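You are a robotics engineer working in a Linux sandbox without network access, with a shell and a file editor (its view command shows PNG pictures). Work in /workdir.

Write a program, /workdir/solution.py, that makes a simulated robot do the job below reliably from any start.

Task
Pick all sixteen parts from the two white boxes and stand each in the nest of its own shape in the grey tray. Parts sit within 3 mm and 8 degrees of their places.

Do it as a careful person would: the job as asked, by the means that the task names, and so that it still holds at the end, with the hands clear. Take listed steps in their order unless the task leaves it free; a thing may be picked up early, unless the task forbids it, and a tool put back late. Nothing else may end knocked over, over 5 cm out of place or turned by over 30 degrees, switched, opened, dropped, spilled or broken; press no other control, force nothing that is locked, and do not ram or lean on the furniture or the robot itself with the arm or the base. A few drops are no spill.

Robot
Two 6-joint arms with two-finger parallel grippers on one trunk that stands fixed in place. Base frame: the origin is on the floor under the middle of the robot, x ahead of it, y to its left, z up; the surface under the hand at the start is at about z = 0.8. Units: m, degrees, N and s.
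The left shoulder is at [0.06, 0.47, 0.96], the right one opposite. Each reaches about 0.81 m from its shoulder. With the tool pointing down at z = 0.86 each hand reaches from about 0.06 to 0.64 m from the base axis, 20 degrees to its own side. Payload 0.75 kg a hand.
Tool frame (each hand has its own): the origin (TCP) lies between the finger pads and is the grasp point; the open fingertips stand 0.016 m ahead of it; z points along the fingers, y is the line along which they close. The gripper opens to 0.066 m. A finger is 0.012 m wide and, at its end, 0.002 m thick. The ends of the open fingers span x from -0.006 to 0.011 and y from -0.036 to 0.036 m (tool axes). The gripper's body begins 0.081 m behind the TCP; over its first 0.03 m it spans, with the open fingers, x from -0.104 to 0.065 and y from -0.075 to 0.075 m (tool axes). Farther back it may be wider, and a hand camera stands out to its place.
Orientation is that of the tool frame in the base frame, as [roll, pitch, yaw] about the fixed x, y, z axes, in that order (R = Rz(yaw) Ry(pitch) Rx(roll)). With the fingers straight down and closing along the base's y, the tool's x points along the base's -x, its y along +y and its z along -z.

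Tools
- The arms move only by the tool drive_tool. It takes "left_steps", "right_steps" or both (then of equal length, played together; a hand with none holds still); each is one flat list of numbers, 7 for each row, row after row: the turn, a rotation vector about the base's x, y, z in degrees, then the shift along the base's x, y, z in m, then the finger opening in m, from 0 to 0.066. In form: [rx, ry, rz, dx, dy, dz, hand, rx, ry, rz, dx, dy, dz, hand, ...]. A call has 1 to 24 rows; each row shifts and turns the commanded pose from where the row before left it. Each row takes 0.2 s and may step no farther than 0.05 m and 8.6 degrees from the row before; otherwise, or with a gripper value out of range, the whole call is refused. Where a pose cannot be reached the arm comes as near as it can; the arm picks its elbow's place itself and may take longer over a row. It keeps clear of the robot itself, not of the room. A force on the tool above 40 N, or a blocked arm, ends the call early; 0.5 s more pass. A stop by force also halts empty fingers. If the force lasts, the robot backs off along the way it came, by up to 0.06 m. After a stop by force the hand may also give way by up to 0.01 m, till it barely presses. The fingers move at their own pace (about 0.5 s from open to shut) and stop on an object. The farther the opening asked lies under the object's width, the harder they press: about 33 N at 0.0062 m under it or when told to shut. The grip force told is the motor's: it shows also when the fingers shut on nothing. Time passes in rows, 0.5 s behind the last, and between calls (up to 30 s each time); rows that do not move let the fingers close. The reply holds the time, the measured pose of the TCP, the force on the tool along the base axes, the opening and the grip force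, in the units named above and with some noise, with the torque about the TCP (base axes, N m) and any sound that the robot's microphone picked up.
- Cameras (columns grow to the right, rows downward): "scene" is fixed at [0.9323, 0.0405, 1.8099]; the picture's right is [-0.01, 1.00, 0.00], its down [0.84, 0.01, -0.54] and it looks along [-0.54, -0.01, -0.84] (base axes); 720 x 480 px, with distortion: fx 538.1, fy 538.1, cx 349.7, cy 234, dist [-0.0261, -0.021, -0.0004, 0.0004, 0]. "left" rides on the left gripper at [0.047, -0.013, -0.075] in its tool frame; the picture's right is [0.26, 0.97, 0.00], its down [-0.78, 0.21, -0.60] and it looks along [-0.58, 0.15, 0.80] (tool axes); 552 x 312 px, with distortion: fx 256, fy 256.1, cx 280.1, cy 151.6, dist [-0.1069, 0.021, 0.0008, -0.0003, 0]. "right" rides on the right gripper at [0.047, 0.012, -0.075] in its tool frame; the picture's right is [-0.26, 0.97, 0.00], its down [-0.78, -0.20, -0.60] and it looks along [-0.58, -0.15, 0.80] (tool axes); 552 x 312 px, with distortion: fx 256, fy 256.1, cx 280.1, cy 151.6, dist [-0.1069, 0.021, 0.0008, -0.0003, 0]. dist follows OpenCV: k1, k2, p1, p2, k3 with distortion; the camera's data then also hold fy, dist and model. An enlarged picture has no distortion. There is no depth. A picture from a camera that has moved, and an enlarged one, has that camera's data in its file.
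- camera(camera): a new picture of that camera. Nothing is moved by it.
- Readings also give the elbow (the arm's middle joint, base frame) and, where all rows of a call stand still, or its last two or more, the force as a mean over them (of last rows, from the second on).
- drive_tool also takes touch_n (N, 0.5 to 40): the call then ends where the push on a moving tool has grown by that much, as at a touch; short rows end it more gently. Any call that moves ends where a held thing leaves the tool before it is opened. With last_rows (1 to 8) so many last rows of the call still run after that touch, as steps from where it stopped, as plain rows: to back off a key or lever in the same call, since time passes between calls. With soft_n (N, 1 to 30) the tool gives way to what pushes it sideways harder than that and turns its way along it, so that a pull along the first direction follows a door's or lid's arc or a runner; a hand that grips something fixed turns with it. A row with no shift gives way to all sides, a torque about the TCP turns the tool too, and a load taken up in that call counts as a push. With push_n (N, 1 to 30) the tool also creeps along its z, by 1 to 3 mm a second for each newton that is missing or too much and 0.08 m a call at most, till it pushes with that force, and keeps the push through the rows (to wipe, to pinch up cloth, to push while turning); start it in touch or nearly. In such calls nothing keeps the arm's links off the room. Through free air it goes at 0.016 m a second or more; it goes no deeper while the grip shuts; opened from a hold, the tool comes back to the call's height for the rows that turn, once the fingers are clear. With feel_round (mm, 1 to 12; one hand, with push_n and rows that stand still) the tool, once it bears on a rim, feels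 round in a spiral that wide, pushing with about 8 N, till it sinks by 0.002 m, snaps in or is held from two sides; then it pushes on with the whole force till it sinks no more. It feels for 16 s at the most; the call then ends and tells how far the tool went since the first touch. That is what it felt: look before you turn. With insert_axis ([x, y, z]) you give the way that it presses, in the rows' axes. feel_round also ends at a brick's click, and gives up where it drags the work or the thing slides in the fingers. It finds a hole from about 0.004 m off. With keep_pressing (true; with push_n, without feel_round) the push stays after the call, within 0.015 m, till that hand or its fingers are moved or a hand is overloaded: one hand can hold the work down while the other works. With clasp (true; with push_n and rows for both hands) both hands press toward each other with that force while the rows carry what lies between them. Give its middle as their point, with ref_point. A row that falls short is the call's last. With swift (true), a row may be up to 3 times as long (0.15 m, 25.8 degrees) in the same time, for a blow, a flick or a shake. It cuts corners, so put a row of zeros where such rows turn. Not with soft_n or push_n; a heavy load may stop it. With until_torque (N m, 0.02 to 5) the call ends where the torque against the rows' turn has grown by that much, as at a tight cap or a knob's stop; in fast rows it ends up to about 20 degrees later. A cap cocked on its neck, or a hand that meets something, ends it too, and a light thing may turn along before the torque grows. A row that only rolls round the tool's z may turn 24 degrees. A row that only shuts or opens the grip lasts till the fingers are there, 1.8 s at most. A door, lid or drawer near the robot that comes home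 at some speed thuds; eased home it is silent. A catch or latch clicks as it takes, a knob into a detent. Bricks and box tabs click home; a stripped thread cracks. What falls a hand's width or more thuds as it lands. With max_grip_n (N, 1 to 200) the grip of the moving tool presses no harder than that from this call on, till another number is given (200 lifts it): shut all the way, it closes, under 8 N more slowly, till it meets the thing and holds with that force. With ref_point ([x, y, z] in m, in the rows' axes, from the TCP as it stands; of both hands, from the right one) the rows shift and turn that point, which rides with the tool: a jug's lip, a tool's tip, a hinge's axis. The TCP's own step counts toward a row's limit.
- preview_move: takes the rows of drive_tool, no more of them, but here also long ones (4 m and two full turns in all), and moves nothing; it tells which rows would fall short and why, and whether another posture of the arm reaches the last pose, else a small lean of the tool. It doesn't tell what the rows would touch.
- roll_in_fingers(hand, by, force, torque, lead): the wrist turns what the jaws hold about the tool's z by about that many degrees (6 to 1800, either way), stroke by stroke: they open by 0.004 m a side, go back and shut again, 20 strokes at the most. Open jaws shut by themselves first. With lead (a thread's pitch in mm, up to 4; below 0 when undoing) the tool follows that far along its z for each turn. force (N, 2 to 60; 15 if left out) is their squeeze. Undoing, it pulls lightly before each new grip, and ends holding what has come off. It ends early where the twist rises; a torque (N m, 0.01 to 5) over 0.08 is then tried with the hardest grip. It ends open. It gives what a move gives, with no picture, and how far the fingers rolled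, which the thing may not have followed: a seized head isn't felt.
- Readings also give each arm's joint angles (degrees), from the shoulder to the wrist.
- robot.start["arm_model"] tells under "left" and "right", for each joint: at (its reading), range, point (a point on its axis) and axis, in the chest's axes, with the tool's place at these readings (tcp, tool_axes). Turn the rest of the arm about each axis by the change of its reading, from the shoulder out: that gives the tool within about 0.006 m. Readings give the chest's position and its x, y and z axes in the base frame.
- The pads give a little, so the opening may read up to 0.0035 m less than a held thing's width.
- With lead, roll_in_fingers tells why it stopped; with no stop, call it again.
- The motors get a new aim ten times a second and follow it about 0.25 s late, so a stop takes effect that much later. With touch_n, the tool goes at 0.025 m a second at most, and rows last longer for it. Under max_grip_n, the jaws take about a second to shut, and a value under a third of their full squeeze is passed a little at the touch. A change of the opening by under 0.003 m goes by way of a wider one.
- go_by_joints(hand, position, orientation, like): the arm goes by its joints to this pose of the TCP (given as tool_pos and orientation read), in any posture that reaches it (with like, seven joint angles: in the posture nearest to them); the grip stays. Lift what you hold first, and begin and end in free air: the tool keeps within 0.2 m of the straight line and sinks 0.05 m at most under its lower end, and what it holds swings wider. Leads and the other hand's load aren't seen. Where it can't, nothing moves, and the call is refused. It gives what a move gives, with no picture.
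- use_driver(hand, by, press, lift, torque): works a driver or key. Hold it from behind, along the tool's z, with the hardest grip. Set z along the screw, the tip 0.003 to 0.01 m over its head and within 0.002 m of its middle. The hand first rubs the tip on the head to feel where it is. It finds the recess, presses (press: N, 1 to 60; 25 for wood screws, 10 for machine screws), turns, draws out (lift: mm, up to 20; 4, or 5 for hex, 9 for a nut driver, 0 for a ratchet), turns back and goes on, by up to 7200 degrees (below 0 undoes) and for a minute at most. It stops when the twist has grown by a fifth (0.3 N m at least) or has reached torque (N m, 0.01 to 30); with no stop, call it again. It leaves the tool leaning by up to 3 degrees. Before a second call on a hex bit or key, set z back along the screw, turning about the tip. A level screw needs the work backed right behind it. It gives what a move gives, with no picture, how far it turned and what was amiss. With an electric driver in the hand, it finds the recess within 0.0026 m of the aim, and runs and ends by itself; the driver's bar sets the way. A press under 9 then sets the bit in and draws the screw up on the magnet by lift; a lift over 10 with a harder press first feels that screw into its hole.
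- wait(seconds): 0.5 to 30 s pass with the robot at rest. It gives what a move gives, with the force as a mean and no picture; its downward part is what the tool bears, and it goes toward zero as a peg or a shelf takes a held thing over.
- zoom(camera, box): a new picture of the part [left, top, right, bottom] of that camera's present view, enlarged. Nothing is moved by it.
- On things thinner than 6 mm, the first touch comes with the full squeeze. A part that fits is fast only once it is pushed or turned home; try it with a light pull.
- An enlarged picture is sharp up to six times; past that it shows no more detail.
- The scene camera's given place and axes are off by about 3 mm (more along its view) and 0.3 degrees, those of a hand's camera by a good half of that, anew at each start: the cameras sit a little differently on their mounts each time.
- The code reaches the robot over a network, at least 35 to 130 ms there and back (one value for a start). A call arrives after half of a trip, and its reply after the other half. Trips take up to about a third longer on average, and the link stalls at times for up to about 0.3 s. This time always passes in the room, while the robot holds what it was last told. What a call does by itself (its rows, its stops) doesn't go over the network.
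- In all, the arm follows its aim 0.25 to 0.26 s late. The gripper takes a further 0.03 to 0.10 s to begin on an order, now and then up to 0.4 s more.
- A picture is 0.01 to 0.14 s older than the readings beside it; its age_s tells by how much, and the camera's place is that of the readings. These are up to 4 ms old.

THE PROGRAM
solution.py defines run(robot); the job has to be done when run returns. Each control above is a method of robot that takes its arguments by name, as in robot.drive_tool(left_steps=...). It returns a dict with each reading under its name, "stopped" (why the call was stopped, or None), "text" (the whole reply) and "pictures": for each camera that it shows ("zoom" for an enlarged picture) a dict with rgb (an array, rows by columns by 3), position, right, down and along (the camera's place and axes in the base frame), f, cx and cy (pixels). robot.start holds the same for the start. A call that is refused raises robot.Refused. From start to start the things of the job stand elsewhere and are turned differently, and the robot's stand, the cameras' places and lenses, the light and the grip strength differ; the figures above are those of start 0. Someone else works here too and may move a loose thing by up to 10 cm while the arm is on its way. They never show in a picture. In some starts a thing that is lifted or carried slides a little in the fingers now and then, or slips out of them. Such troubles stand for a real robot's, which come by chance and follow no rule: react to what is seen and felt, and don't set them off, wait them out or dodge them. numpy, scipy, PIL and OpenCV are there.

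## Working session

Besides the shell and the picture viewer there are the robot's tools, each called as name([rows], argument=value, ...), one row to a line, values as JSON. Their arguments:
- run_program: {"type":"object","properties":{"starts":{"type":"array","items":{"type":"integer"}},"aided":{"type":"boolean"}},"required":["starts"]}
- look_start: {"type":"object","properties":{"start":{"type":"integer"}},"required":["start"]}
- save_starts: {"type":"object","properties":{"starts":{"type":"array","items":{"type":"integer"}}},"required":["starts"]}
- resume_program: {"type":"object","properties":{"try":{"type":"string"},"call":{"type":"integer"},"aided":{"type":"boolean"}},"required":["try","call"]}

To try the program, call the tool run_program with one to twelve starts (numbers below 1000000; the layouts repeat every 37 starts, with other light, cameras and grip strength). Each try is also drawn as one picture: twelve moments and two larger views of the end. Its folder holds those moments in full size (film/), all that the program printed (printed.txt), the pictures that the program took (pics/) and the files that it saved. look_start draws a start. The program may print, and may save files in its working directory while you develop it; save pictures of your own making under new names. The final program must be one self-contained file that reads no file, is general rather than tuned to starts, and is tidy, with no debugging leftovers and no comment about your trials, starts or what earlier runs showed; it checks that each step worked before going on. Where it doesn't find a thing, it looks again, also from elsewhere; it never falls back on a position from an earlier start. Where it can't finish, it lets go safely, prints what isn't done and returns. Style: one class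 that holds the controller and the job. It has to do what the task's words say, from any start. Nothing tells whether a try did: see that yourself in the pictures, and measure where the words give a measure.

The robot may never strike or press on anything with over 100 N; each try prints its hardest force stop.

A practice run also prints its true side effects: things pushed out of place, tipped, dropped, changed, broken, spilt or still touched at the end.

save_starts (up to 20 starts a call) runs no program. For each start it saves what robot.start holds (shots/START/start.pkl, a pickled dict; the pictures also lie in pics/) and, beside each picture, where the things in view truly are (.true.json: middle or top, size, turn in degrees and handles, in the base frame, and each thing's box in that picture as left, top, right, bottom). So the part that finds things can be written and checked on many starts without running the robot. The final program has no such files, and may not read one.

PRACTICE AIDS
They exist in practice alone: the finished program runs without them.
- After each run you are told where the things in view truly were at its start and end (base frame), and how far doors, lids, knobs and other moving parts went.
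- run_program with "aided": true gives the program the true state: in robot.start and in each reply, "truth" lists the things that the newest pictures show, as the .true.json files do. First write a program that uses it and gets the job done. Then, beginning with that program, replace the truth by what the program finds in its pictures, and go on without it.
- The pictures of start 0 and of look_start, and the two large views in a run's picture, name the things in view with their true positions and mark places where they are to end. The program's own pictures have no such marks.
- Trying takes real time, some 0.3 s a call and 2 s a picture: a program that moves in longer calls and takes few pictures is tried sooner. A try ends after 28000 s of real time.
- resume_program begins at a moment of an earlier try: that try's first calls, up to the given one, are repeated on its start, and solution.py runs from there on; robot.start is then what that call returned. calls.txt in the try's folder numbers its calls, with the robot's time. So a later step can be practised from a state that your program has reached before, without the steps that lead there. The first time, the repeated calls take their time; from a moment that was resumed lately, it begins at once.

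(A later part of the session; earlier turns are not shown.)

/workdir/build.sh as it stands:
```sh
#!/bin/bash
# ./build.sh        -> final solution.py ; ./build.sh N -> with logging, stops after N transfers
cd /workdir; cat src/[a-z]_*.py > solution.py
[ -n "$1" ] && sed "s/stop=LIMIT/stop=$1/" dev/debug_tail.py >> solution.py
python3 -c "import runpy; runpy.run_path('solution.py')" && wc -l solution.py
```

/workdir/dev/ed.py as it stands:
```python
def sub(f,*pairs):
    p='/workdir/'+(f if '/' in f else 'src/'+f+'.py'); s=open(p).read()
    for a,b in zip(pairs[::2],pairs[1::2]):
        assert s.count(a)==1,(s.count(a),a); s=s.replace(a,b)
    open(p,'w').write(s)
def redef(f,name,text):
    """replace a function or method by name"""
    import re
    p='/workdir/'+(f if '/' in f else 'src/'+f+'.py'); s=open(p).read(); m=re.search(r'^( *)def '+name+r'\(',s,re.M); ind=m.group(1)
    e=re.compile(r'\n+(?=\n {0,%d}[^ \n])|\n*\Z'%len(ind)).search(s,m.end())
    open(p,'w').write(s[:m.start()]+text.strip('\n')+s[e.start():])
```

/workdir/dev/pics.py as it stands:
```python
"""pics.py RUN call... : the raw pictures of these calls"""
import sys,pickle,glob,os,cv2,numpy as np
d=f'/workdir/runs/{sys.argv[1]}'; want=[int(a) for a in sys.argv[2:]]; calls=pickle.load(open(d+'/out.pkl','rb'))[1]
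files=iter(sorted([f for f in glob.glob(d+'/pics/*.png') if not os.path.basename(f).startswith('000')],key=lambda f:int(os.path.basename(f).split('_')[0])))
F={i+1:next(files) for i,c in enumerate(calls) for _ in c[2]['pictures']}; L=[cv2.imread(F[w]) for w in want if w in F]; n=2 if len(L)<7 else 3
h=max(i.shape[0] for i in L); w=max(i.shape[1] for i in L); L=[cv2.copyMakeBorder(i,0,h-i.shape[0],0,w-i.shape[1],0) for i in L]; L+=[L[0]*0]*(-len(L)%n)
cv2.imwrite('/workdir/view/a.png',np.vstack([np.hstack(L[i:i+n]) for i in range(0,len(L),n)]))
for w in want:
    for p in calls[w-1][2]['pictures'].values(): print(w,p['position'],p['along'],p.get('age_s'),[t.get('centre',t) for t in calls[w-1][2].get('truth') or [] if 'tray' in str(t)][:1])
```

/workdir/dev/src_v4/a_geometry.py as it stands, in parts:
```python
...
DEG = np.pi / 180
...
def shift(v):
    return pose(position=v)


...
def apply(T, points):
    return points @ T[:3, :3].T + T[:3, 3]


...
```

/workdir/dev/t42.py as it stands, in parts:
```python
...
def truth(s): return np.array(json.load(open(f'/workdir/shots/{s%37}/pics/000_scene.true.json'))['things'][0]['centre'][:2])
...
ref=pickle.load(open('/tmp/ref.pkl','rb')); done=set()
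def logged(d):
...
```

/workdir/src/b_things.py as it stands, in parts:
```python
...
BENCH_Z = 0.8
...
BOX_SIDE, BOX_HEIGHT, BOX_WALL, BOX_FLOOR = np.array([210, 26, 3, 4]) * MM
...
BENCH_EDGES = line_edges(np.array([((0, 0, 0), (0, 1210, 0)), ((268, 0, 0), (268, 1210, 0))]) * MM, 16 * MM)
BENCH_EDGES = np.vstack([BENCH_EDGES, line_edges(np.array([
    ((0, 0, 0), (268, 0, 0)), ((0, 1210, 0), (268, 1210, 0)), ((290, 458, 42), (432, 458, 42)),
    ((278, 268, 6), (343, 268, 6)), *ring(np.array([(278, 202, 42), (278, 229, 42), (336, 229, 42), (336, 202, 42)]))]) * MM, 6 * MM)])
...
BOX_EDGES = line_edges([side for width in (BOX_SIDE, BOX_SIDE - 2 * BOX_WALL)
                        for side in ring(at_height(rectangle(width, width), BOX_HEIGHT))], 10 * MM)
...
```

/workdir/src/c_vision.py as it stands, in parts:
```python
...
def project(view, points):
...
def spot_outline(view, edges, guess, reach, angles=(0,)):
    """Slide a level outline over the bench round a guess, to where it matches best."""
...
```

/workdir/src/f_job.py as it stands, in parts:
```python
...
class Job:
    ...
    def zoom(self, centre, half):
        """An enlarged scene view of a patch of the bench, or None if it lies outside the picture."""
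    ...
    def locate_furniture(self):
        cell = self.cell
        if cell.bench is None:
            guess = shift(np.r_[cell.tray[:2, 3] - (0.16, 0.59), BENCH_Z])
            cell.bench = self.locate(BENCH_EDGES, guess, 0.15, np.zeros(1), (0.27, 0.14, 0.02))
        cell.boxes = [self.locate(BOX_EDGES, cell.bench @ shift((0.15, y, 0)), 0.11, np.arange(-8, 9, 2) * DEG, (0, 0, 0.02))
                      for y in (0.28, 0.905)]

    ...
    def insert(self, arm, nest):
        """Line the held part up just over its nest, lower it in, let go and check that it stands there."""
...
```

run_program(starts=[141,200,239,280,246,248,212,279], aided=false)

```text
start 141: the program ran to its end; ended at 680 s after 491 calls; force stops 0; side effects: none; picture: runs/030_start141/film.png
truly, at the start (base frame, m): grey nest tray middle [0.36, -0.04, 0.811], turned -90.0 degrees; hex spacer middle [0.232, -0.216, 0.818], turned 129.0 degrees; hex spacer middle [0.225, 0.274, 0.818], turned -173.0 degrees; hex spacer middle [0.418, 0.209, 0.822], turned -51.0 degrees; round billet middle [0.298, 0.327, 0.823], turned -22.0 degrees; round billet middle [0.427, 0.316, 0.823], turned 54.0 degrees; guide pin middle [0.358, 0.439, 0.821], turned 65.0 degrees; guide pin middle [0.273, 0.23, 0.825], turned 57.0 degrees; square block middle [0.432, -0.512, 0.82], turned 12.0 degrees; square block middle [0.628, -0.232, 0.82], turned -28.0 degrees; corner stop middle [0.441, 0.431, 0.818], turned 43.0 degrees; corner stop middle [0.34, -0.357, 0.822], turned 37.0 degrees; clamp wedge middle [0.339, 0.203, 0.822], turned 36.0 degrees; clamp wedge middle [0.313, -0.287, 0.822], turned 166.0 degrees; feed cam middle [0.24, -0.443, 0.818], turned 100.0 degrees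; feed cam middle [0.501, -0.443, 0.818], turned 163.0 degrees
truly, at the end (base frame, m): grey nest tray middle [0.36, -0.04, 0.811], turned -90.0 degrees; hex spacer middle [0.304, -0.068, 0.826], turned 90.0 degrees; hex spacer middle [0.416, -0.04, 0.826], turned 120.0 degrees; hex spacer middle [0.361, 0.072, 0.826], turned -60.0 degrees; round billet middle [0.36, -0.04, 0.827], turned -56.0 degrees; round billet middle [0.303, 0.1, 0.827], turned 21.0 degrees; guide pin middle [0.361, 0.015, 0.829], turned 3.0 degrees; guide pin middle [0.303, -0.124, 0.829], turned -19.0 degrees; square block middle [0.361, -0.096, 0.828], turned -180.0 degrees; square block middle [0.36, -0.152, 0.828], turned -180.0 degrees; corner stop middle [0.414, -0.099, 0.826], turned -180.0 degrees; corner stop middle [0.307, -0.182, 0.826], turned -90.0 degrees; clamp wedge middle [0.303, 0.044, 0.826], turned 88.0 degrees; clamp wedge middle [0.417, 0.015, 0.826], turned -179.0 degrees; feed cam middle [0.416, -0.156, 0.826], turned -178.0 degrees; feed cam middle [0.421, 0.072, 0.826], turned -91.0 degrees
All sixteen parts stand in their nests.

start 200: the program ran to its end; ended at 883 s after 615 calls; force stops 0; side effects: none; picture: runs/030_start200/film.png
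truly, at the start (base frame, m): grey nest tray middle [0.375, 0.0, 0.811], turned -91.0 degrees; hex spacer middle [0.571, -0.192, 0.818], turned -154.0 degrees; hex spacer middle [0.399, 0.355, 0.822], turned 59.0 degrees; hex spacer middle [0.235, 0.099, 0.818], turned 28.0 degrees; round billet middle [0.426, 0.239, 0.823], turned -63.0 degrees; round billet middle [0.415, 0.293, 0.823], turned 147.0 degrees; guide pin middle [0.272, 0.209, 0.821], turned -122.0 degrees; guide pin middle [0.337, 0.518, 0.821], turned -14.0 degrees; square block middle [0.382, -0.478, 0.82], turned 21.0 degrees; square block middle [0.358, -0.283, 0.824], turned -117.0 degrees; corner stop middle [0.275, 0.509, 0.818], turned -5.0 degrees; corner stop middle [0.309, -0.294, 0.822], turned -79.0 degrees; clamp wedge middle [0.252, -0.004, 0.818], turned 74.0 degrees; clamp wedge middle [0.3, -0.447, 0.818], turned 67.0 degrees; feed cam middle [0.474, -0.447, 0.818], turned 125.0 degrees; feed cam middle [0.376, -0.37, 0.822], turned 40.0 degrees
truly, at the end (base frame, m): grey nest tray middle [0.375, 0.0, 0.811], turned -91.0 degrees; hex spacer middle [0.431, -0.002, 0.826], turned -122.0 degrees; hex spacer middle [0.377, 0.113, 0.826], turned -1.0 degrees; hex spacer middle [0.319, -0.027, 0.826], turned 29.0 degrees; round billet middle [0.375, 0.001, 0.827], turned -18.0 degrees; guide pin middle [0.318, -0.082, 0.829], turned -134.0 degrees; guide pin middle [0.376, 0.057, 0.829], turned -88.0 degrees; square block middle [0.374, -0.056, 0.828], turned 89.0 degrees; square block middle [0.373, -0.112, 0.828], turned 179.0 degrees; corner stop middle [0.429, -0.06, 0.826], turned 179.0 degrees; corner stop middle [0.319, -0.142, 0.826], turned -91.0 degrees; clamp wedge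 middle [0.32, 0.085, 0.826], turned 89.0 degrees; clamp wedge middle [0.433, 0.054, 0.826], turned 179.0 degrees; feed cam middle [0.438, 0.112, 0.826], turned -91.0 degrees; feed cam middle [0.429, -0.118, 0.826], turned 180.0 degrees; pusher head middle [0.32, 0.029, 0.83], turned -91.0 degrees
truly, parts that move: clamp pad slides from 0 (shut) to 30 (open) mm: -0 at the start, -0 to -0 on the way, -0 at the end; press platen slides from 0 (shut) to 70 (open) mm: -0 at the start, -0 to -0 on the way, -0 at the end; fittings drawer slides from 0 (shut) to 340 (open) mm: 0 at the start, 0 to 0 on the way, 0 at the end
Looking again, because the hex spacer is not seen standing in its nest.
Looking again, because the guide pin is not where it was seen.
All sixteen parts stand in their nests.

start 239: the program ran to its end; ended at 740 s after 475 calls; force stops 0; side effects: none; picture: runs/030_start239/film.png
truly, at the start (base frame, m): grey nest tray middle [0.422, -0.006, 0.811], turned -87.0 degrees; hex spacer middle [0.451, -0.362, 0.822], turned -144.0 degrees; hex spacer middle [0.469, 0.501, 0.818], turned -161.0 degrees; hex spacer middle [0.461, 0.318, 0.822], turned 19.0 degrees; round billet middle [0.35, 0.375, 0.823], turned 28.0 degrees; round billet middle [0.281, 0.418, 0.819], turned 23.0 degrees; guide pin middle [0.502, 0.29, 0.825], turned -66.0 degrees; guide pin middle [0.281, 0.254, 0.821], turned -39.0 degrees; square block middle [0.291, -0.123, 0.82], turned -21.0 degrees; square block middle [0.477, -0.432, 0.82], turned -73.0 degrees; corner stop middle [0.327, 0.516, 0.818], turned 86.0 degrees; corner stop middle [0.407, -0.478, 0.818], turned -165.0 degrees; clamp wedge middle [0.279, 0.195, 0.818], turned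 7.0 degrees; clamp wedge middle [0.609, -0.172, 0.818], turned -107.0 degrees; feed cam middle [0.281, -0.2, 0.818], turned -150.0 degrees; feed cam middle [0.286, -0.378, 0.818], turned -40.0 degrees
truly, at the end (base frame, m): grey nest tray middle [0.422, -0.006, 0.811], turned -87.0 degrees; hex spacer middle [0.367, -0.036, 0.826], turned -147.0 degrees; hex spacer middle [0.415, 0.106, 0.826], turned 123.0 degrees; hex spacer middle [0.479, -0.003, 0.826], turned 3.0 degrees; round billet middle [0.359, 0.13, 0.827], turned -1.0 degrees; round billet middle [0.422, -0.006, 0.827], turned -29.0 degrees; guide pin middle [0.371, -0.093, 0.829], turned -123.0 degrees; guide pin middle [0.419, 0.049, 0.829], turned -126.0 degrees; square block middle [0.428, -0.118, 0.828], turned -87.0 degrees; square block middle [0.425, -0.062, 0.828], turned 93.0 degrees; corner stop middle [0.479, -0.061, 0.826], turned -177.0 degrees; corner stop middle [0.376, -0.151, 0.826], turned -87.0 degrees; clamp wedge middle [0.361, 0.075, 0.826], turned 93.0 degrees; clamp wedge middle [0.475, 0.051, 0.826], turned -177.0 degrees; feed cam middle [0.485, -0.119, 0.826], turned -176.0 degrees; feed cam middle [0.476, 0.109, 0.826], turned -88.0 degrees
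Looking again, because the pusher head is not where it was seen.
Looking again, because the pusher head is not seen standing in its nest.
All sixteen parts stand in their nests.

start 280: the program ran to its end; ended at 909 s after 580 calls; force stops 0; side effects: none; picture: runs/030_start280/film.png
truly, at the start (base frame, m): grey nest tray middle [0.571, -0.043, 0.811], turned -95.0 degrees; hex spacer middle [0.726, -0.23, 0.818], turned -53.0 degrees; hex spacer middle [0.427, 0.243, 0.818], turned 18.0 degrees; hex spacer middle [0.638, 0.422, 0.818], turned -120.0 degrees; round billet middle [0.553, 0.442, 0.819], turned 69.0 degrees; round billet middle [0.553, 0.242, 0.823], turned 72.0 degrees; guide pin middle [0.678, 0.302, 0.821], turned -101.0 degrees; guide pin middle [0.652, 0.205, 0.825], turned -11.0 degrees; square block middle [0.621, -0.556, 0.82], turned -124.0 degrees; square block middle [0.49, -0.495, 0.82], turned 121.0 degrees; corner stop middle [0.432, 0.07, 0.818], turned 115.0 degrees; corner stop middle [0.514, -0.286, 0.822], turned 127.0 degrees; clamp wedge middle [0.498, 0.241, 0.822], turned -167.0 degrees; clamp wedge middle [0.686, -0.488, 0.818], turned -156.0 degrees; feed cam middle [0.565, -0.482, 0.818], turned 18.0 degrees; feed cam middle [0.64, -0.4, 0.822], turned -58.0 degrees
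truly, at the end (base frame, m): grey nest tray middle [0.571, -0.043, 0.811], turned -95.0 degrees; hex spacer middle [0.581, 0.068, 0.826], turned 54.0 degrees; hex spacer middle [0.627, -0.048, 0.826], turned -5.0 degrees; hex spacer middle [0.512, -0.066, 0.826], turned -95.0 degrees; round billet middle [0.528, 0.101, 0.827], turned 36.0 degrees; round billet middle [0.571, -0.043, 0.827], turned 162.0 degrees; guide pin middle [0.577, 0.013, 0.829], turned -167.0 degrees; guide pin middle [0.508, -0.121, 0.829], turned -47.0 degrees; square block middle [0.561, -0.154, 0.828], turned -95.0 degrees; square block middle [0.565, -0.099, 0.828], turned 85.0 degrees; corner stop middle [0.62, -0.105, 0.826], turned 175.0 degrees; corner stop middle [0.504, -0.18, 0.826], turned -95.0 degrees; clamp wedge middle [0.631, 0.007, 0.826], turned 175.0 degrees; clamp wedge middle [0.522, 0.046, 0.826], turned 85.0 degrees; feed cam middle [0.616, -0.164, 0.826], turned 176.0 degrees; feed cam middle [0.641, 0.063, 0.826], turned -95.0 degrees
Looking again, because the clamp wedge is not where it was seen.
All sixteen parts stand in their nests.

start 246: the program ran to its end; ended at 820 s after 533 calls; force stops 0; side effects: none; picture: runs/030_start246/film.png
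truly, at the start (base frame, m): grey nest tray middle [0.501, -0.092, 0.811], turned -84.0 degrees; hex spacer middle [0.557, -0.416, 0.822], turned -155.0 degrees; hex spacer middle [0.383, 0.189, 0.818], turned -76.0 degrees; hex spacer middle [0.474, 0.287, 0.822], turned 157.0 degrees; round billet middle [0.458, 0.394, 0.819], turned -156.0 degrees; round billet middle [0.592, 0.177, 0.823], turned -162.0 degrees; guide pin middle [0.587, 0.401, 0.821], turned -31.0 degrees; guide pin middle [0.508, 0.344, 0.821], turned -49.0 degrees; square block middle [0.648, -0.397, 0.823], turned -157.0 degrees; square block middle [0.685, -0.283, 0.82], turned 110.0 degrees; corner stop middle [0.579, 0.294, 0.822], turned -29.0 degrees; corner stop middle [0.445, -0.469, 0.822], turned 176.0 degrees; clamp wedge middle [0.523, 0.272, 0.822], turned -68.0 degrees; clamp wedge middle [0.5, -0.427, 0.822], turned -1.0 degrees; feed cam middle [0.548, -0.528, 0.818], turned -80.0 degrees; feed cam middle [0.565, -0.585, 0.818], turned -87.0 degrees
truly, at the end (base frame, m): grey nest tray middle [0.501, -0.092, 0.811], turned -84.0 degrees; hex spacer middle [0.449, -0.126, 0.826], turned -144.0 degrees; hex spacer middle [0.557, -0.086, 0.826], turned -53.0 degrees; hex spacer middle [0.489, 0.02, 0.826], turned 126.0 degrees; round billet middle [0.431, 0.041, 0.827], turned 166.0 degrees; round billet middle [0.502, -0.092, 0.827], turned 99.0 degrees; guide pin middle [0.495, -0.036, 0.829], turned -83.0 degrees; guide pin middle [0.454, -0.181, 0.829], turned -152.0 degrees; square block middle [0.507, -0.149, 0.828], turned 6.0 degrees; square block middle [0.514, -0.204, 0.828], turned 96.0 degrees; corner stop middle [0.561, -0.145, 0.826], turned -174.0 degrees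; corner stop middle [0.463, -0.24, 0.826], turned -84.0 degrees; clamp wedge middle [0.552, -0.032, 0.826], turned -174.0 degrees; clamp wedge middle [0.436, -0.014, 0.826], turned 96.0 degrees; feed cam middle [0.55, 0.025, 0.826], turned -84.0 degrees; feed cam middle [0.569, -0.202, 0.826], turned -174.0 degrees
Looking again, because the square block is not where it was seen.
All sixteen parts stand in their nests.

start 248: the program ran to its end; ended at 752 s after 511 calls; force stops 0; side effects: none; picture: runs/030_start248/film.png
truly, at the start (base frame, m): grey nest tray middle [0.389, -0.134, 0.811], turned -88.0 degrees; hex spacer middle [0.247, -0.596, 0.818], turned 162.0 degrees; hex spacer middle [0.412, 0.12, 0.822], turned 168.0 degrees; hex spacer middle [0.362, 0.262, 0.822], turned 29.0 degrees; round billet middle [0.226, 0.232, 0.819], turned 105.0 degrees; round billet middle [0.36, 0.373, 0.819], turned -145.0 degrees; guide pin middle [0.472, 0.309, 0.821], turned -86.0 degrees; guide pin middle [0.28, 0.347, 0.821], turned -164.0 degrees; square block middle [0.353, -0.527, 0.824], turned -141.0 degrees; square block middle [0.596, -0.441, 0.82], turned -108.0 degrees; corner stop middle [0.23, -0.012, 0.818], turned 89.0 degrees; corner stop middle [0.587, -0.347, 0.818], turned -84.0 degrees; clamp wedge middle [0.304, 0.154, 0.822], turned 123.0 degrees; clamp wedge middle [0.388, -0.632, 0.818], turned -29.0 degrees; feed cam middle [0.429, -0.526, 0.822], turned 66.0 degrees; feed cam middle [0.441, -0.378, 0.822], turned 109.0 degrees
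truly, at the end (base frame, m): grey nest tray middle [0.389, -0.134, 0.811], turned -88.0 degrees; hex spacer middle [0.334, -0.163, 0.826], turned -89.0 degrees; hex spacer middle [0.386, -0.022, 0.826], turned -179.0 degrees; hex spacer middle [0.445, -0.133, 0.826], turned -118.0 degrees; round billet middle [0.39, -0.134, 0.827], turned 71.0 degrees; round billet middle [0.33, 0.004, 0.827], turned 151.0 degrees; guide pin middle [0.388, -0.079, 0.829], turned -127.0 degrees; guide pin middle [0.335, -0.22, 0.829], turned -123.0 degrees; square block middle [0.393, -0.245, 0.828], turned -89.0 degrees; square block middle [0.39, -0.191, 0.828], turned 91.0 degrees; corner stop middle [0.443, -0.191, 0.826], turned -178.0 degrees; corner stop middle [0.339, -0.279, 0.826], turned -89.0 degrees; clamp wedge middle [0.444, -0.077, 0.826], turned -179.0 degrees; clamp wedge middle [0.33, -0.051, 0.826], turned 92.0 degrees; feed cam middle [0.448, -0.249, 0.826], turned -178.0 degrees; feed cam middle [0.447, -0.02, 0.826], turned -88.0 degrees
Looking again, because the left arm was stopped (stopped in row 7 (left hand): the held thing left the tool; the commanded pose is now the measured one).
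Looking again, because the square block is not where it was seen.
Looking again, because the square block is not where it was seen.
All sixteen parts stand in their nests.

start 212: the program ran to its end; ended at 791 s after 532 calls; force stops 0; side effects: none; picture: runs/030_start212/film.png
truly, at the start (base frame, m): grey nest tray middle [0.522, 0.001, 0.811], turned -93.0 degrees; hex spacer middle [0.422, -0.218, 0.822], turned 6.0 degrees; hex spacer middle [0.485, 0.512, 0.818], turned -82.0 degrees; hex spacer middle [0.543, 0.271, 0.822], turned 166.0 degrees; round billet middle [0.609, 0.508, 0.819], turned 79.0 degrees; round billet middle [0.376, 0.387, 0.819], turned -108.0 degrees; guide pin middle [0.513, 0.207, 0.821], turned -10.0 degrees; guide pin middle [0.373, 0.323, 0.821], turned 85.0 degrees; square block middle [0.437, -0.299, 0.824], turned 114.0 degrees; square block middle [0.58, -0.267, 0.824], turned 67.0 degrees; corner stop middle [0.411, 0.49, 0.818], turned -52.0 degrees; corner stop middle [0.421, -0.46, 0.818], turned 137.0 degrees; clamp wedge middle [0.477, 0.251, 0.822], turned -79.0 degrees; clamp wedge middle [0.606, -0.475, 0.818], turned -140.0 degrees; feed cam middle [0.659, -0.233, 0.818], turned -108.0 degrees; feed cam middle [0.385, -0.076, 0.818], turned -178.0 degrees
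truly, at the end (base frame, m): grey nest tray middle [0.522, 0.001, 0.811], turned -93.0 degrees; hex spacer middle [0.578, -0.001, 0.826], turned -63.0 degrees; hex spacer middle [0.465, -0.024, 0.826], turned -93.0 degrees; hex spacer middle [0.528, 0.112, 0.826], turned 117.0 degrees; round billet middle [0.522, 0.001, 0.827], turned 15.0 degrees; round billet middle [0.473, 0.144, 0.827], turned -128.0 degrees; guide pin middle [0.461, -0.08, 0.829], turned -123.0 degrees; guide pin middle [0.525, 0.056, 0.829], turned 62.0 degrees; square block middle [0.516, -0.11, 0.828], turned 87.0 degrees; square block middle [0.52, -0.054, 0.828], turned 177.0 degrees; corner stop middle [0.573, -0.06, 0.826], turned 177.0 degrees; corner stop middle [0.461, -0.138, 0.826], turned -93.0 degrees; clamp wedge middle [0.469, 0.087, 0.826], turned 87.0 degrees; clamp wedge middle [0.58, 0.053, 0.826], turned 177.0 degrees; feed cam middle [0.589, 0.11, 0.826], turned -93.0 degrees; feed cam middle [0.572, -0.119, 0.826], turned 178.0 degrees
Looking again, because the fingers did not get round the pusher head.
Looking again, because the fingers did not get round the pusher head.
All sixteen parts stand in their nests.

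start 279: the program ran to its end; ended at 648 s after 421 calls; force stops 0; side effects: none; picture: runs/030_start279/film.png
truly, at the start (base frame, m): grey nest tray middle [0.484, 0.02, 0.811], turned -92.0 degrees; hex spacer middle [0.569, -0.442, 0.811], turned 92.0 degrees; hex spacer middle [0.513, 0.386, 0.822], turned 79.0 degrees; hex spacer middle [0.44, 0.252, 0.822], turned 127.0 degrees; round billet middle [0.543, 0.267, 0.823], turned -91.0 degrees; round billet middle [0.456, 0.522, 0.819], turned -2.0 degrees; guide pin middle [0.35, 0.063, 0.821], turned 166.0 degrees; guide pin middle [0.507, 0.496, 0.821], turned 112.0 degrees; square block middle [0.327, -0.348, 0.82], turned -4.0 degrees; square block middle [0.355, -0.14, 0.82], turned -51.0 degrees; corner stop middle [0.378, 0.529, 0.818], turned 75.0 degrees; corner stop middle [0.528, -0.246, 0.822], turned -89.0 degrees; clamp wedge middle [0.458, 0.47, 0.818], turned 92.0 degrees; clamp wedge middle [0.407, -0.333, 0.822], turned 127.0 degrees; feed cam middle [0.359, -0.474, 0.818], turned 177.0 degrees; feed cam middle [0.349, -0.061, 0.818], turned -12.0 degrees
truly, at the end (base frame, m): grey nest tray middle [0.484, 0.02, 0.811], turned -92.0 degrees; hex spacer middle [0.54, 0.018, 0.826], turned 58.0 degrees; hex spacer middle [0.488, 0.132, 0.826], turned -2.0 degrees; hex spacer middle [0.428, -0.007, 0.826], turned 148.0 degrees; round billet middle [0.485, 0.02, 0.827], turned -140.0 degrees; round billet middle [0.433, 0.161, 0.827], turned 0.0 degrees; guide pin middle [0.485, 0.076, 0.829], turned 176.0 degrees; guide pin middle [0.426, -0.062, 0.829], turned 41.0 degrees; square block middle [0.482, -0.035, 0.828], turned 89.0 degrees; square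 block middle [0.48, -0.092, 0.828], turned -91.0 degrees; corner stop middle [0.536, -0.039, 0.826], turned 179.0 degrees; corner stop middle [0.426, -0.121, 0.826], turned -92.0 degrees; clamp wedge middle [0.431, 0.106, 0.826], turned 88.0 degrees; clamp wedge middle [0.542, 0.073, 0.826], turned 178.0 degrees; feed cam middle [0.537, -0.098, 0.826], turned -180.0 degrees; feed cam middle [0.549, 0.13, 0.826], turned -92.0 degrees
All sixteen parts stand in their nests.
```

```bash
cd /workdir; cp -r src dev/src_v5; for r in runs/030_*; do echo -n "${r#*start}: "; grep outline $r/log.txt | head -3 | sed 's/.*outline \[[^]]*\]//; s/  */ /g' | tr '\n' ' '; echo; done; dev/S 030_start200 0 2000 110 | grep -B1 -A1 "FAIL\|SURVEY"; dev/S 030_start239 0 2000 110 | grep -B1 -A1 FAIL; dev/S 030_start212 0 2000 110 | tail -12; dev/S 030_start248 0 2000 110 | grep -B1 -A1 FAIL; ls runs/030_start200/film
```

```text
141:  [ 1.8 -0.5 -0. ] 111  [-1.6 -1.5 0.6] 164  [-2.9 -0.2 0. ] 164 
200:  [11.9 -1.9 -0.2] 94  [-4. 0.7 -1. ] 164  [ 0.2 -3.4 0.1] 164 
212:  [-0.9 -0.3 -0.1] 109  [-0.8 1.3 -0. ] 164  [-0.6 -4.1 0.5] 164 
239:  [ 2. 24.6 -0. ] 61  [-0.4 12.3 0.1] 164  [ 2.7 -7.7 0.6] 164 
246:  [ -0.1 -10.6 -0.1] 72  [-0.2 -0.5 0. ] 164  [ 0.7 -6.6 1.5] 164 
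248:  [ 1. -0.4 -0. ] 134  [-3. -1.6 -0.4] 164  [-2.6 -0.1 -0. ] 164 
279:  [ 0.7 0.3 -0. ] 112  [ 0.1 -0.2 0.1] 164  [-0.5 -3. 0.2] 164 
280:  [ 1.4 -2.7 -0. ] 93  [0.6 2.2 0.8] 164  [1.4 5.6 0.9] 164 
[20 SURVEY filled 0 clamp 255,-5 t0 s95; feed 382,-376 t0 s93; pushe 291,-223 t0 s93; guide 340,518 t0 s91; sq
[48 MOVE left guide pin [339.9 517.9] nest 9 w 18 cost 0 0 lean [0, 0]
--
[300 MOVE right hex spacer [ 575.2 -193.2] nest 13 w 22 cost 3 3 lean [15, 15]
[318 FAIL insert the hex spacer is not seen standing in its nest 
[352 SURVEY filled 10 clamp 303,-449 t0 s91; corne 276,507 t0 s89; feed 482,-447 t0 s85; guide 407,156 t77 s66
[352 MOVE left corner stop [276. 506.6] nest 12 w 30 cost 5 6 lean [23, 23]
--
[394 MOVE right feed cam [ 481.6 -446.7] nest 15 w 25 cost 10 8 lean [38, 37]
[445 SURVEY filled 12 guide 413,156 t77 s70; round 603,-440 t90 s63; hex s 486,380 t79 s60; round 618,-489 t0 
[445 MOVE right guide pin [412.9 155.6] nest 1 w 18 cost 20 9 lean [36, 45]
[447 FAIL see_part the guide pin is not where it was seen 0
[480 SURVEY filled 13 guide 614,-493 t0 s70 MISSING ['round billet']
[529 MOVE left round billet [417.7 293.1] nest 5 w 30 cost 0 0 lean [0, 0]
--
[570 MOVE left guide pin [275.3 208. ] nest 1 w 18 cost 8 1 lean [15, 15]
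[615 SURVEY filled 16 MISSING []
[409 MOVE right pusher head [ 550.9 -310.2] nest None w 0 cost 2 3 lean [24, 24]
[421 FAIL see_part the pusher head is not where it was seen 41
[440 SURVEY filled 15 pushe 550,-285 t89 s95 MISSING []
[440 MOVE right pusher head [ 549.9 -284.9] nest 3 w 36 cost 23 22 lean [23, 67]
[468 FAIL insert the pusher head is not seen standing in its nest 
[475 SURVEY filled 16 MISSING []
[346 MOVE left clamp wedge [392.3 0.1] nest 14 w 26 cost 6 6 lean [30, 30]
[367 MOVE right hex spacer [ 419.8 -218.1] nest 13 w 22 cost 30 18 lean [37, 38]
[389 MOVE right feed cam [ 652. -231.1] nest None w 34 cost 12 2 lean [22, 23]
[406 MOVE left feed cam [392.9 -0.3] nest 15 w 34 cost 5 4 lean [23, 23]
[429 MOVE right pusher head [ 651.7 -281.3] nest 3 w 36 cost 56 21 lean [23, 68]
[436 FAIL transfer the fingers did not get round the pusher head 
[456 SURVEY filled 15 pushe 652,-281 t90 s80 MISSING []
[456 MOVE right pusher head [ 652.1 -281. ] nest 3 w 36 cost 70 12 lean [38, 53]
[465 FAIL transfer the fingers did not get round the pusher head 
[484 SURVEY filled 15 pushe 655,-283 t90 s88 MISSING []
[484 MOVE right pusher head [ 654.6 -283.2] nest 3 w 36 cost 53 21 lean [23, 68]
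[532 SURVEY filled 16 MISSING []
[48 MOVE left round billet [355.4 373.7] nest 5 w 30 cost 0 0 lean [0, 0]
[55 FAIL drive the left arm was stopped 7 the held thing left the tool
[74 SURVEY filled 0 round 351,368 t0 s108; pushe 359,-393 t0 s97; clamp 384,-634 t0 s95; squar 349,-528 t0 s93
--
[133 MOVE right square block [ 348.9 -528. ] nest 6 w 26 cost 0 0 lean [0, 0]
[135 FAIL see_part the square block is not where it was seen 0
[153 SURVEY filled 3 squar 373,-455 t0 s110; pushe 359,-393 t0 s97; clamp 300,154 t0 s93; feed 441,-377 t0 s92
--
[444 MOVE right square block [ 592.1 -441.7] nest None w 0 cost 14 7 lean [46, 46]
[455 FAIL see_part the square block is not where it was seen 0
[473 SURVEY filled 15 squar 592,-443 t0 s88 MISSING []
00_0s.png
01_65s.png
02_92s.png
03_124s.png
04_155s.png
05_218s.png
06_273s.png
07_377s.png
08_464s.png
09_631s.png
10_780s.png
11_883s.png
```

```bash
cd /workdir && cat > dev/t47.py <<'E'
import sys; sys.path.insert(0,'/workdir/dev')
from t42 import *
L=[]
for d in sys.argv[1:]:
    s=int(d.split('start')[1]); j=logged(d); c=j.cell; it=iter(j.zooms); j.zoom=lambda *a:next(it); j.locate_furniture(); e=c.tray[:2,3]-truth(s)
    print(s,np.r_[apply(c.bench,np.array([.3,.23,0]))[:2]-e,c.boxes[0][:2,3]-e,c.boxes[1][:2,3]-e]*1000-ref[s%37])
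    if s in (200,239,246,280):
        v=j.zooms[0]; im=v.rgb[:,:,::-1].copy(); L.append(im)
        for q in project(v,apply(c.bench,BENCH_EDGES[:,0])): cv2.circle(im,tuple(int(x*16) for x in q),20,(255,0,255),-1,cv2.LINE_AA,4)
if len(L)==4: cv2.imwrite('/workdir/view/a.png',np.vstack([np.hstack(L[:2]),np.hstack(L[2:])]))
E
OMP_NUM_THREADS=1 python dev/t47.py runs/030_*
```

```text
141 [ 2.  1. -2. -3. -8.  3.]
200 [13. -3.  2. -3.  1. -0.]
212 [-1. -2. -2.  1. -0.  1.]
239 [ 1. 29.  2.  1.  0.  1.]
246 [-1. -4. -3.  1.  0.  1.]
248 [ 3. -3. -2. -4. -3. -3.]
279 [-1.  1. -3. -0. -2.  5.]
280 [ 2.  1. -0.  2.  2.  2.]
```

View /workdir/view/a.png

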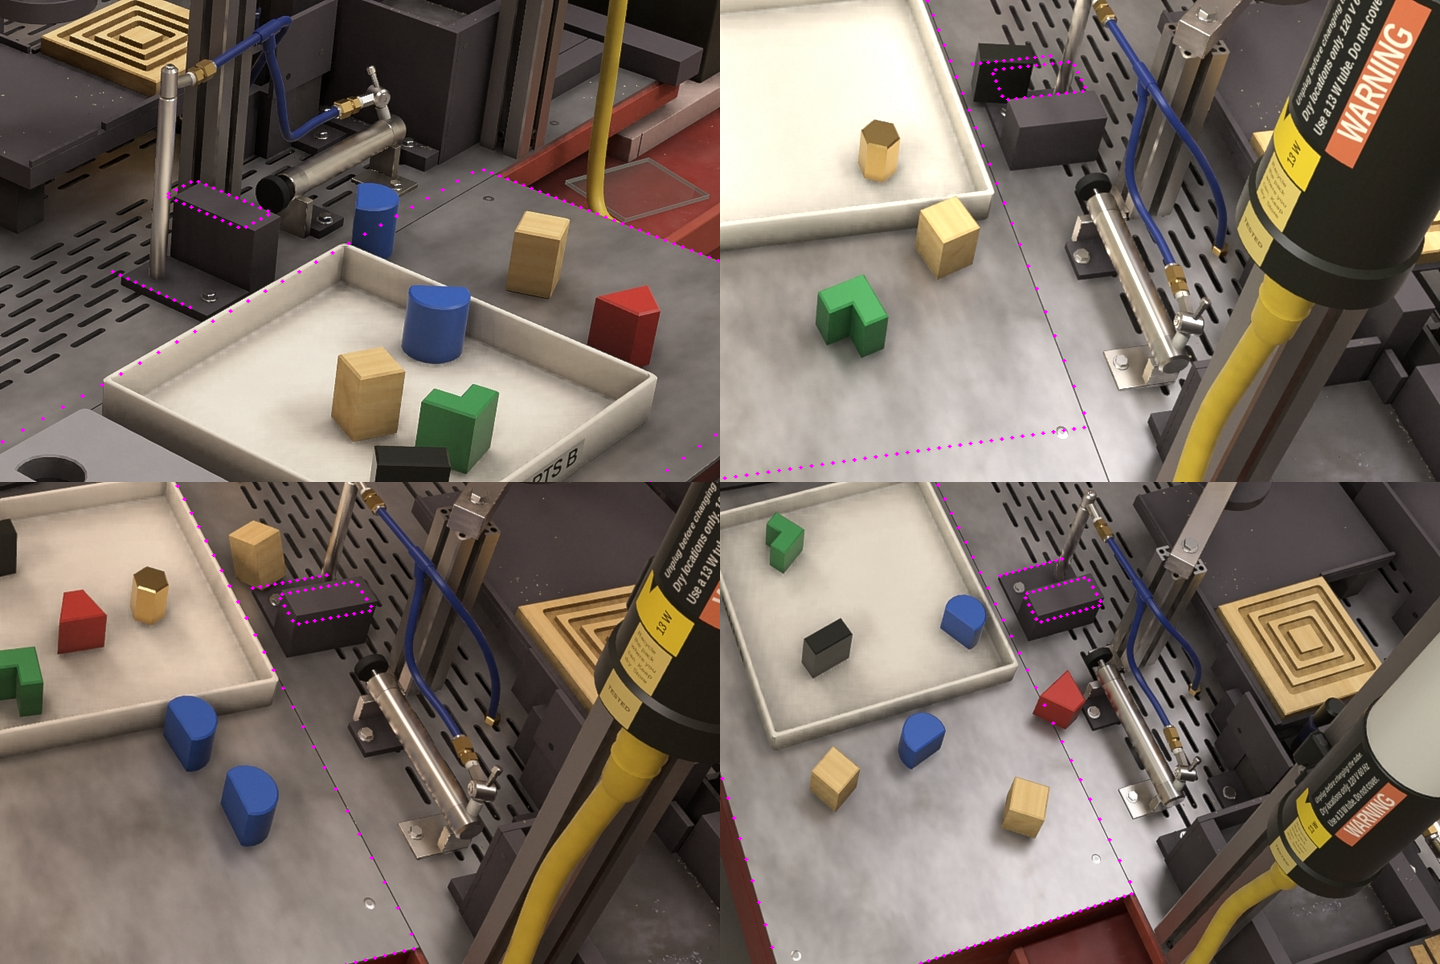

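```bash
cd /workdir && python - <<'E'
import sys,re; sys.path.insert(0,'dev')
from ed import *
redef('f_job','locate','''
    def locate_box(self, guess):
        """Find a box in the scene picture, then more exactly in an enlarged one."""
        rough = spot_outline(self.scene, BOX_EDGES, guess, 0.11, np.arange(-8, 9, 2) * DEG)
        view = self.zoom(rough[:3, 3] + Z * BOX_HEIGHT, (0.14, 0.14)) or self.scene
        return spot_outline(view, BOX_EDGES, rough, 0.03, np.arange(-4, 5) * DEG)
''')
redef('f_job','locate_furniture','''
    def locate_furniture(self):
        cell = self.cell
        if cell.bench is None:
            cell.bench = spot_outline(self.scene, BENCH_EDGES, shift(np.r_[cell.tray[:2, 3] - (0.16, 0.59), BENCH_Z]), 0.15)
        cell.boxes = [self.locate_box(cell.bench @ shift((0.15, y, 0))) for y in (0.28, 0.905)]
''')
E
./build.sh 80; dev/P 030_start212 429 437;  dev/P 030_start212 456 466; dev/L 030_start212 429 436 | cut -c1-100; dev/L 030_start212 484 524 | grep -v "steer\|load" | cut -c1-100; dev/P 030_start248 444 456; dev/S 030_start248 444 600
```

```text
1893 solution.py
429l 433r 435r
456z 458r 460r 462r 464r
[429 tray 15 0.73 [ 0.6 -0.2 0. -0. ] 
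[429 seated 15 feed cam True 78 [-0. -0.7 -0.6]
[429 MOVE right pusher head [ 651.7 -281.3] nest 3 w 36 cost 56.10 21.12 lean [23, 68] q5 [-104, 110
[430 travel [-0.1 1.5 -0.4 0.4 -0.2 -0.1]
[432 travel [ 1.6 0.2 -0.2 -0.1 -0.1 0. ]
[433 part 96 [ 1.3 0.3 0. 1. -0.4 -0. ]
[434 steer [-0.7 -0.2 -0.9 -0. 0.2 -0. ]
[435 part 94 [-0.5 -0.3 0.7 -1.1 1.9 0.1]
[436 steer [ 2. 2.9 8.3 0.4 -0.8 0.6]
[436 FAIL transfer the fingers did not get round the pusher head 
[484 SURVEY tray [519.9 0.8] filled 15 pushe 655,-283 t90 s88 MISSING []
[484 MOVE right pusher head [ 654.6 -283.2] nest 3 w 36 cost 53.37 21.12 lean [23, 68] q5 [-104, 110
[486 travel [-1.4 0.4 -1.9 -0.1 -0.5 -0.1]
[487 part 97 [ 1.2 0.2 -0.3 0.1 -0.5 -0.1]
[489 part 93 [-0.5 -0.2 0.9 -0.4 2.1 -0. ]
[497 travel [-1.5 0.4 -5.4 0.7 0.2 0.5]
[498 tray 0 0 [0. 0. 0. 0.] miss [-1.8 1.1 37.2 0.7 0.3 0.5]
[500 tray 4 0.39 [0. 0. 0. 0.] miss [ 0.9 -2.3 3.7 0.2 -0. -0.3]
[502 tray 5 0.00 [0. 0. 0. 0.] miss [ 0.4 -1.1 2. 0. 0. -0.1]
[504 tray 5 0.00 [0. 0. 0. 0.] miss [ 0. -1.2 2. -0.1 0.1 -0.2]
[506 tray 5 0.34 [0. 0. 0. 0.] miss [ 0.8 -0.2 4. 0.1 -0.1 -0.2]
[507 PRESS [ 0.7 2. -2.1 0.6 -0.6 -0. ] F [-2.4, -5.0, 3.5]
[509 tray 55 0.88 [-3.6 0.5 -1. -0. ] miss [ 3.7 0.8 2.9 0.6 -0.4 -0.1]
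[511 tray 60 0.88 [ 0.6 0. -0.3 -0. ] miss [-2.4 0.3 2.9 -0.3 -0.1 0. ]
[513 tray 40 0.89 [ 0.2 -0.4 -0.1 0. ] miss [-1.1 0. 3.6 -0.1 0.1 -0.1]
[514 PRESS [ 1. 3.1 -0.6 0.8 -0.6 0.1] F [-2.9, -4.7, 5.0]
[516 tray 39 0.90 [ 0.3 -0.3 -0.1 -0. ] miss [ 0.2 1.2 1.3 0.7 -0.7 0.1]
[518 tray 40 0.93 [ 0.4 -0.6 -0.1 0. ] miss [-0.6 1.8 5.5 0.3 -0.4 0.2]
[520 tray 28 0.95 [ 0.5 -0.5 0. 0. ] miss [ 1.1 0.6 5.6 0.3 -0.1 -0.1]
[521 PRESS [ 1.7 1. -6.2 0.7 -0.2 -0.1] F [-1.4, -2.1, 0.5]
[522 tray 46 0.85 [-0.2 -0.2 0. 0. ] miss [ 1.4 1.3 -6.4 0.8 0. -0.2]
[523 PRESS [ 1.4 0.9 -13.9 0.4 0.1 -0.1] F [-1.0, -5.0, 1.3]
444r 447r 449r 455r
[444 MOVE right square block [ 592.1 -441.7] nest None w 0 cost 14 7 lean [46, 46]
[455 FAIL see_part the square block is not where it was seen 0
[473 SURVEY filled 15 squar 592,-443 t0 s88 MISSING []
[473 MOVE right square block [ 591.7 -443. ] nest None w 0 cost 17 10 lean [38, 38]
[484 MOVE right square block [ 580. -404.3] nest 7 w 26 cost 22 6 lean [38, 38]
[511 SURVEY filled 16 MISSING []
```

```bash
cd /workdir && python dev/pics.py 030_start212 435 464 >/dev/null
```

```text
(no output)
```

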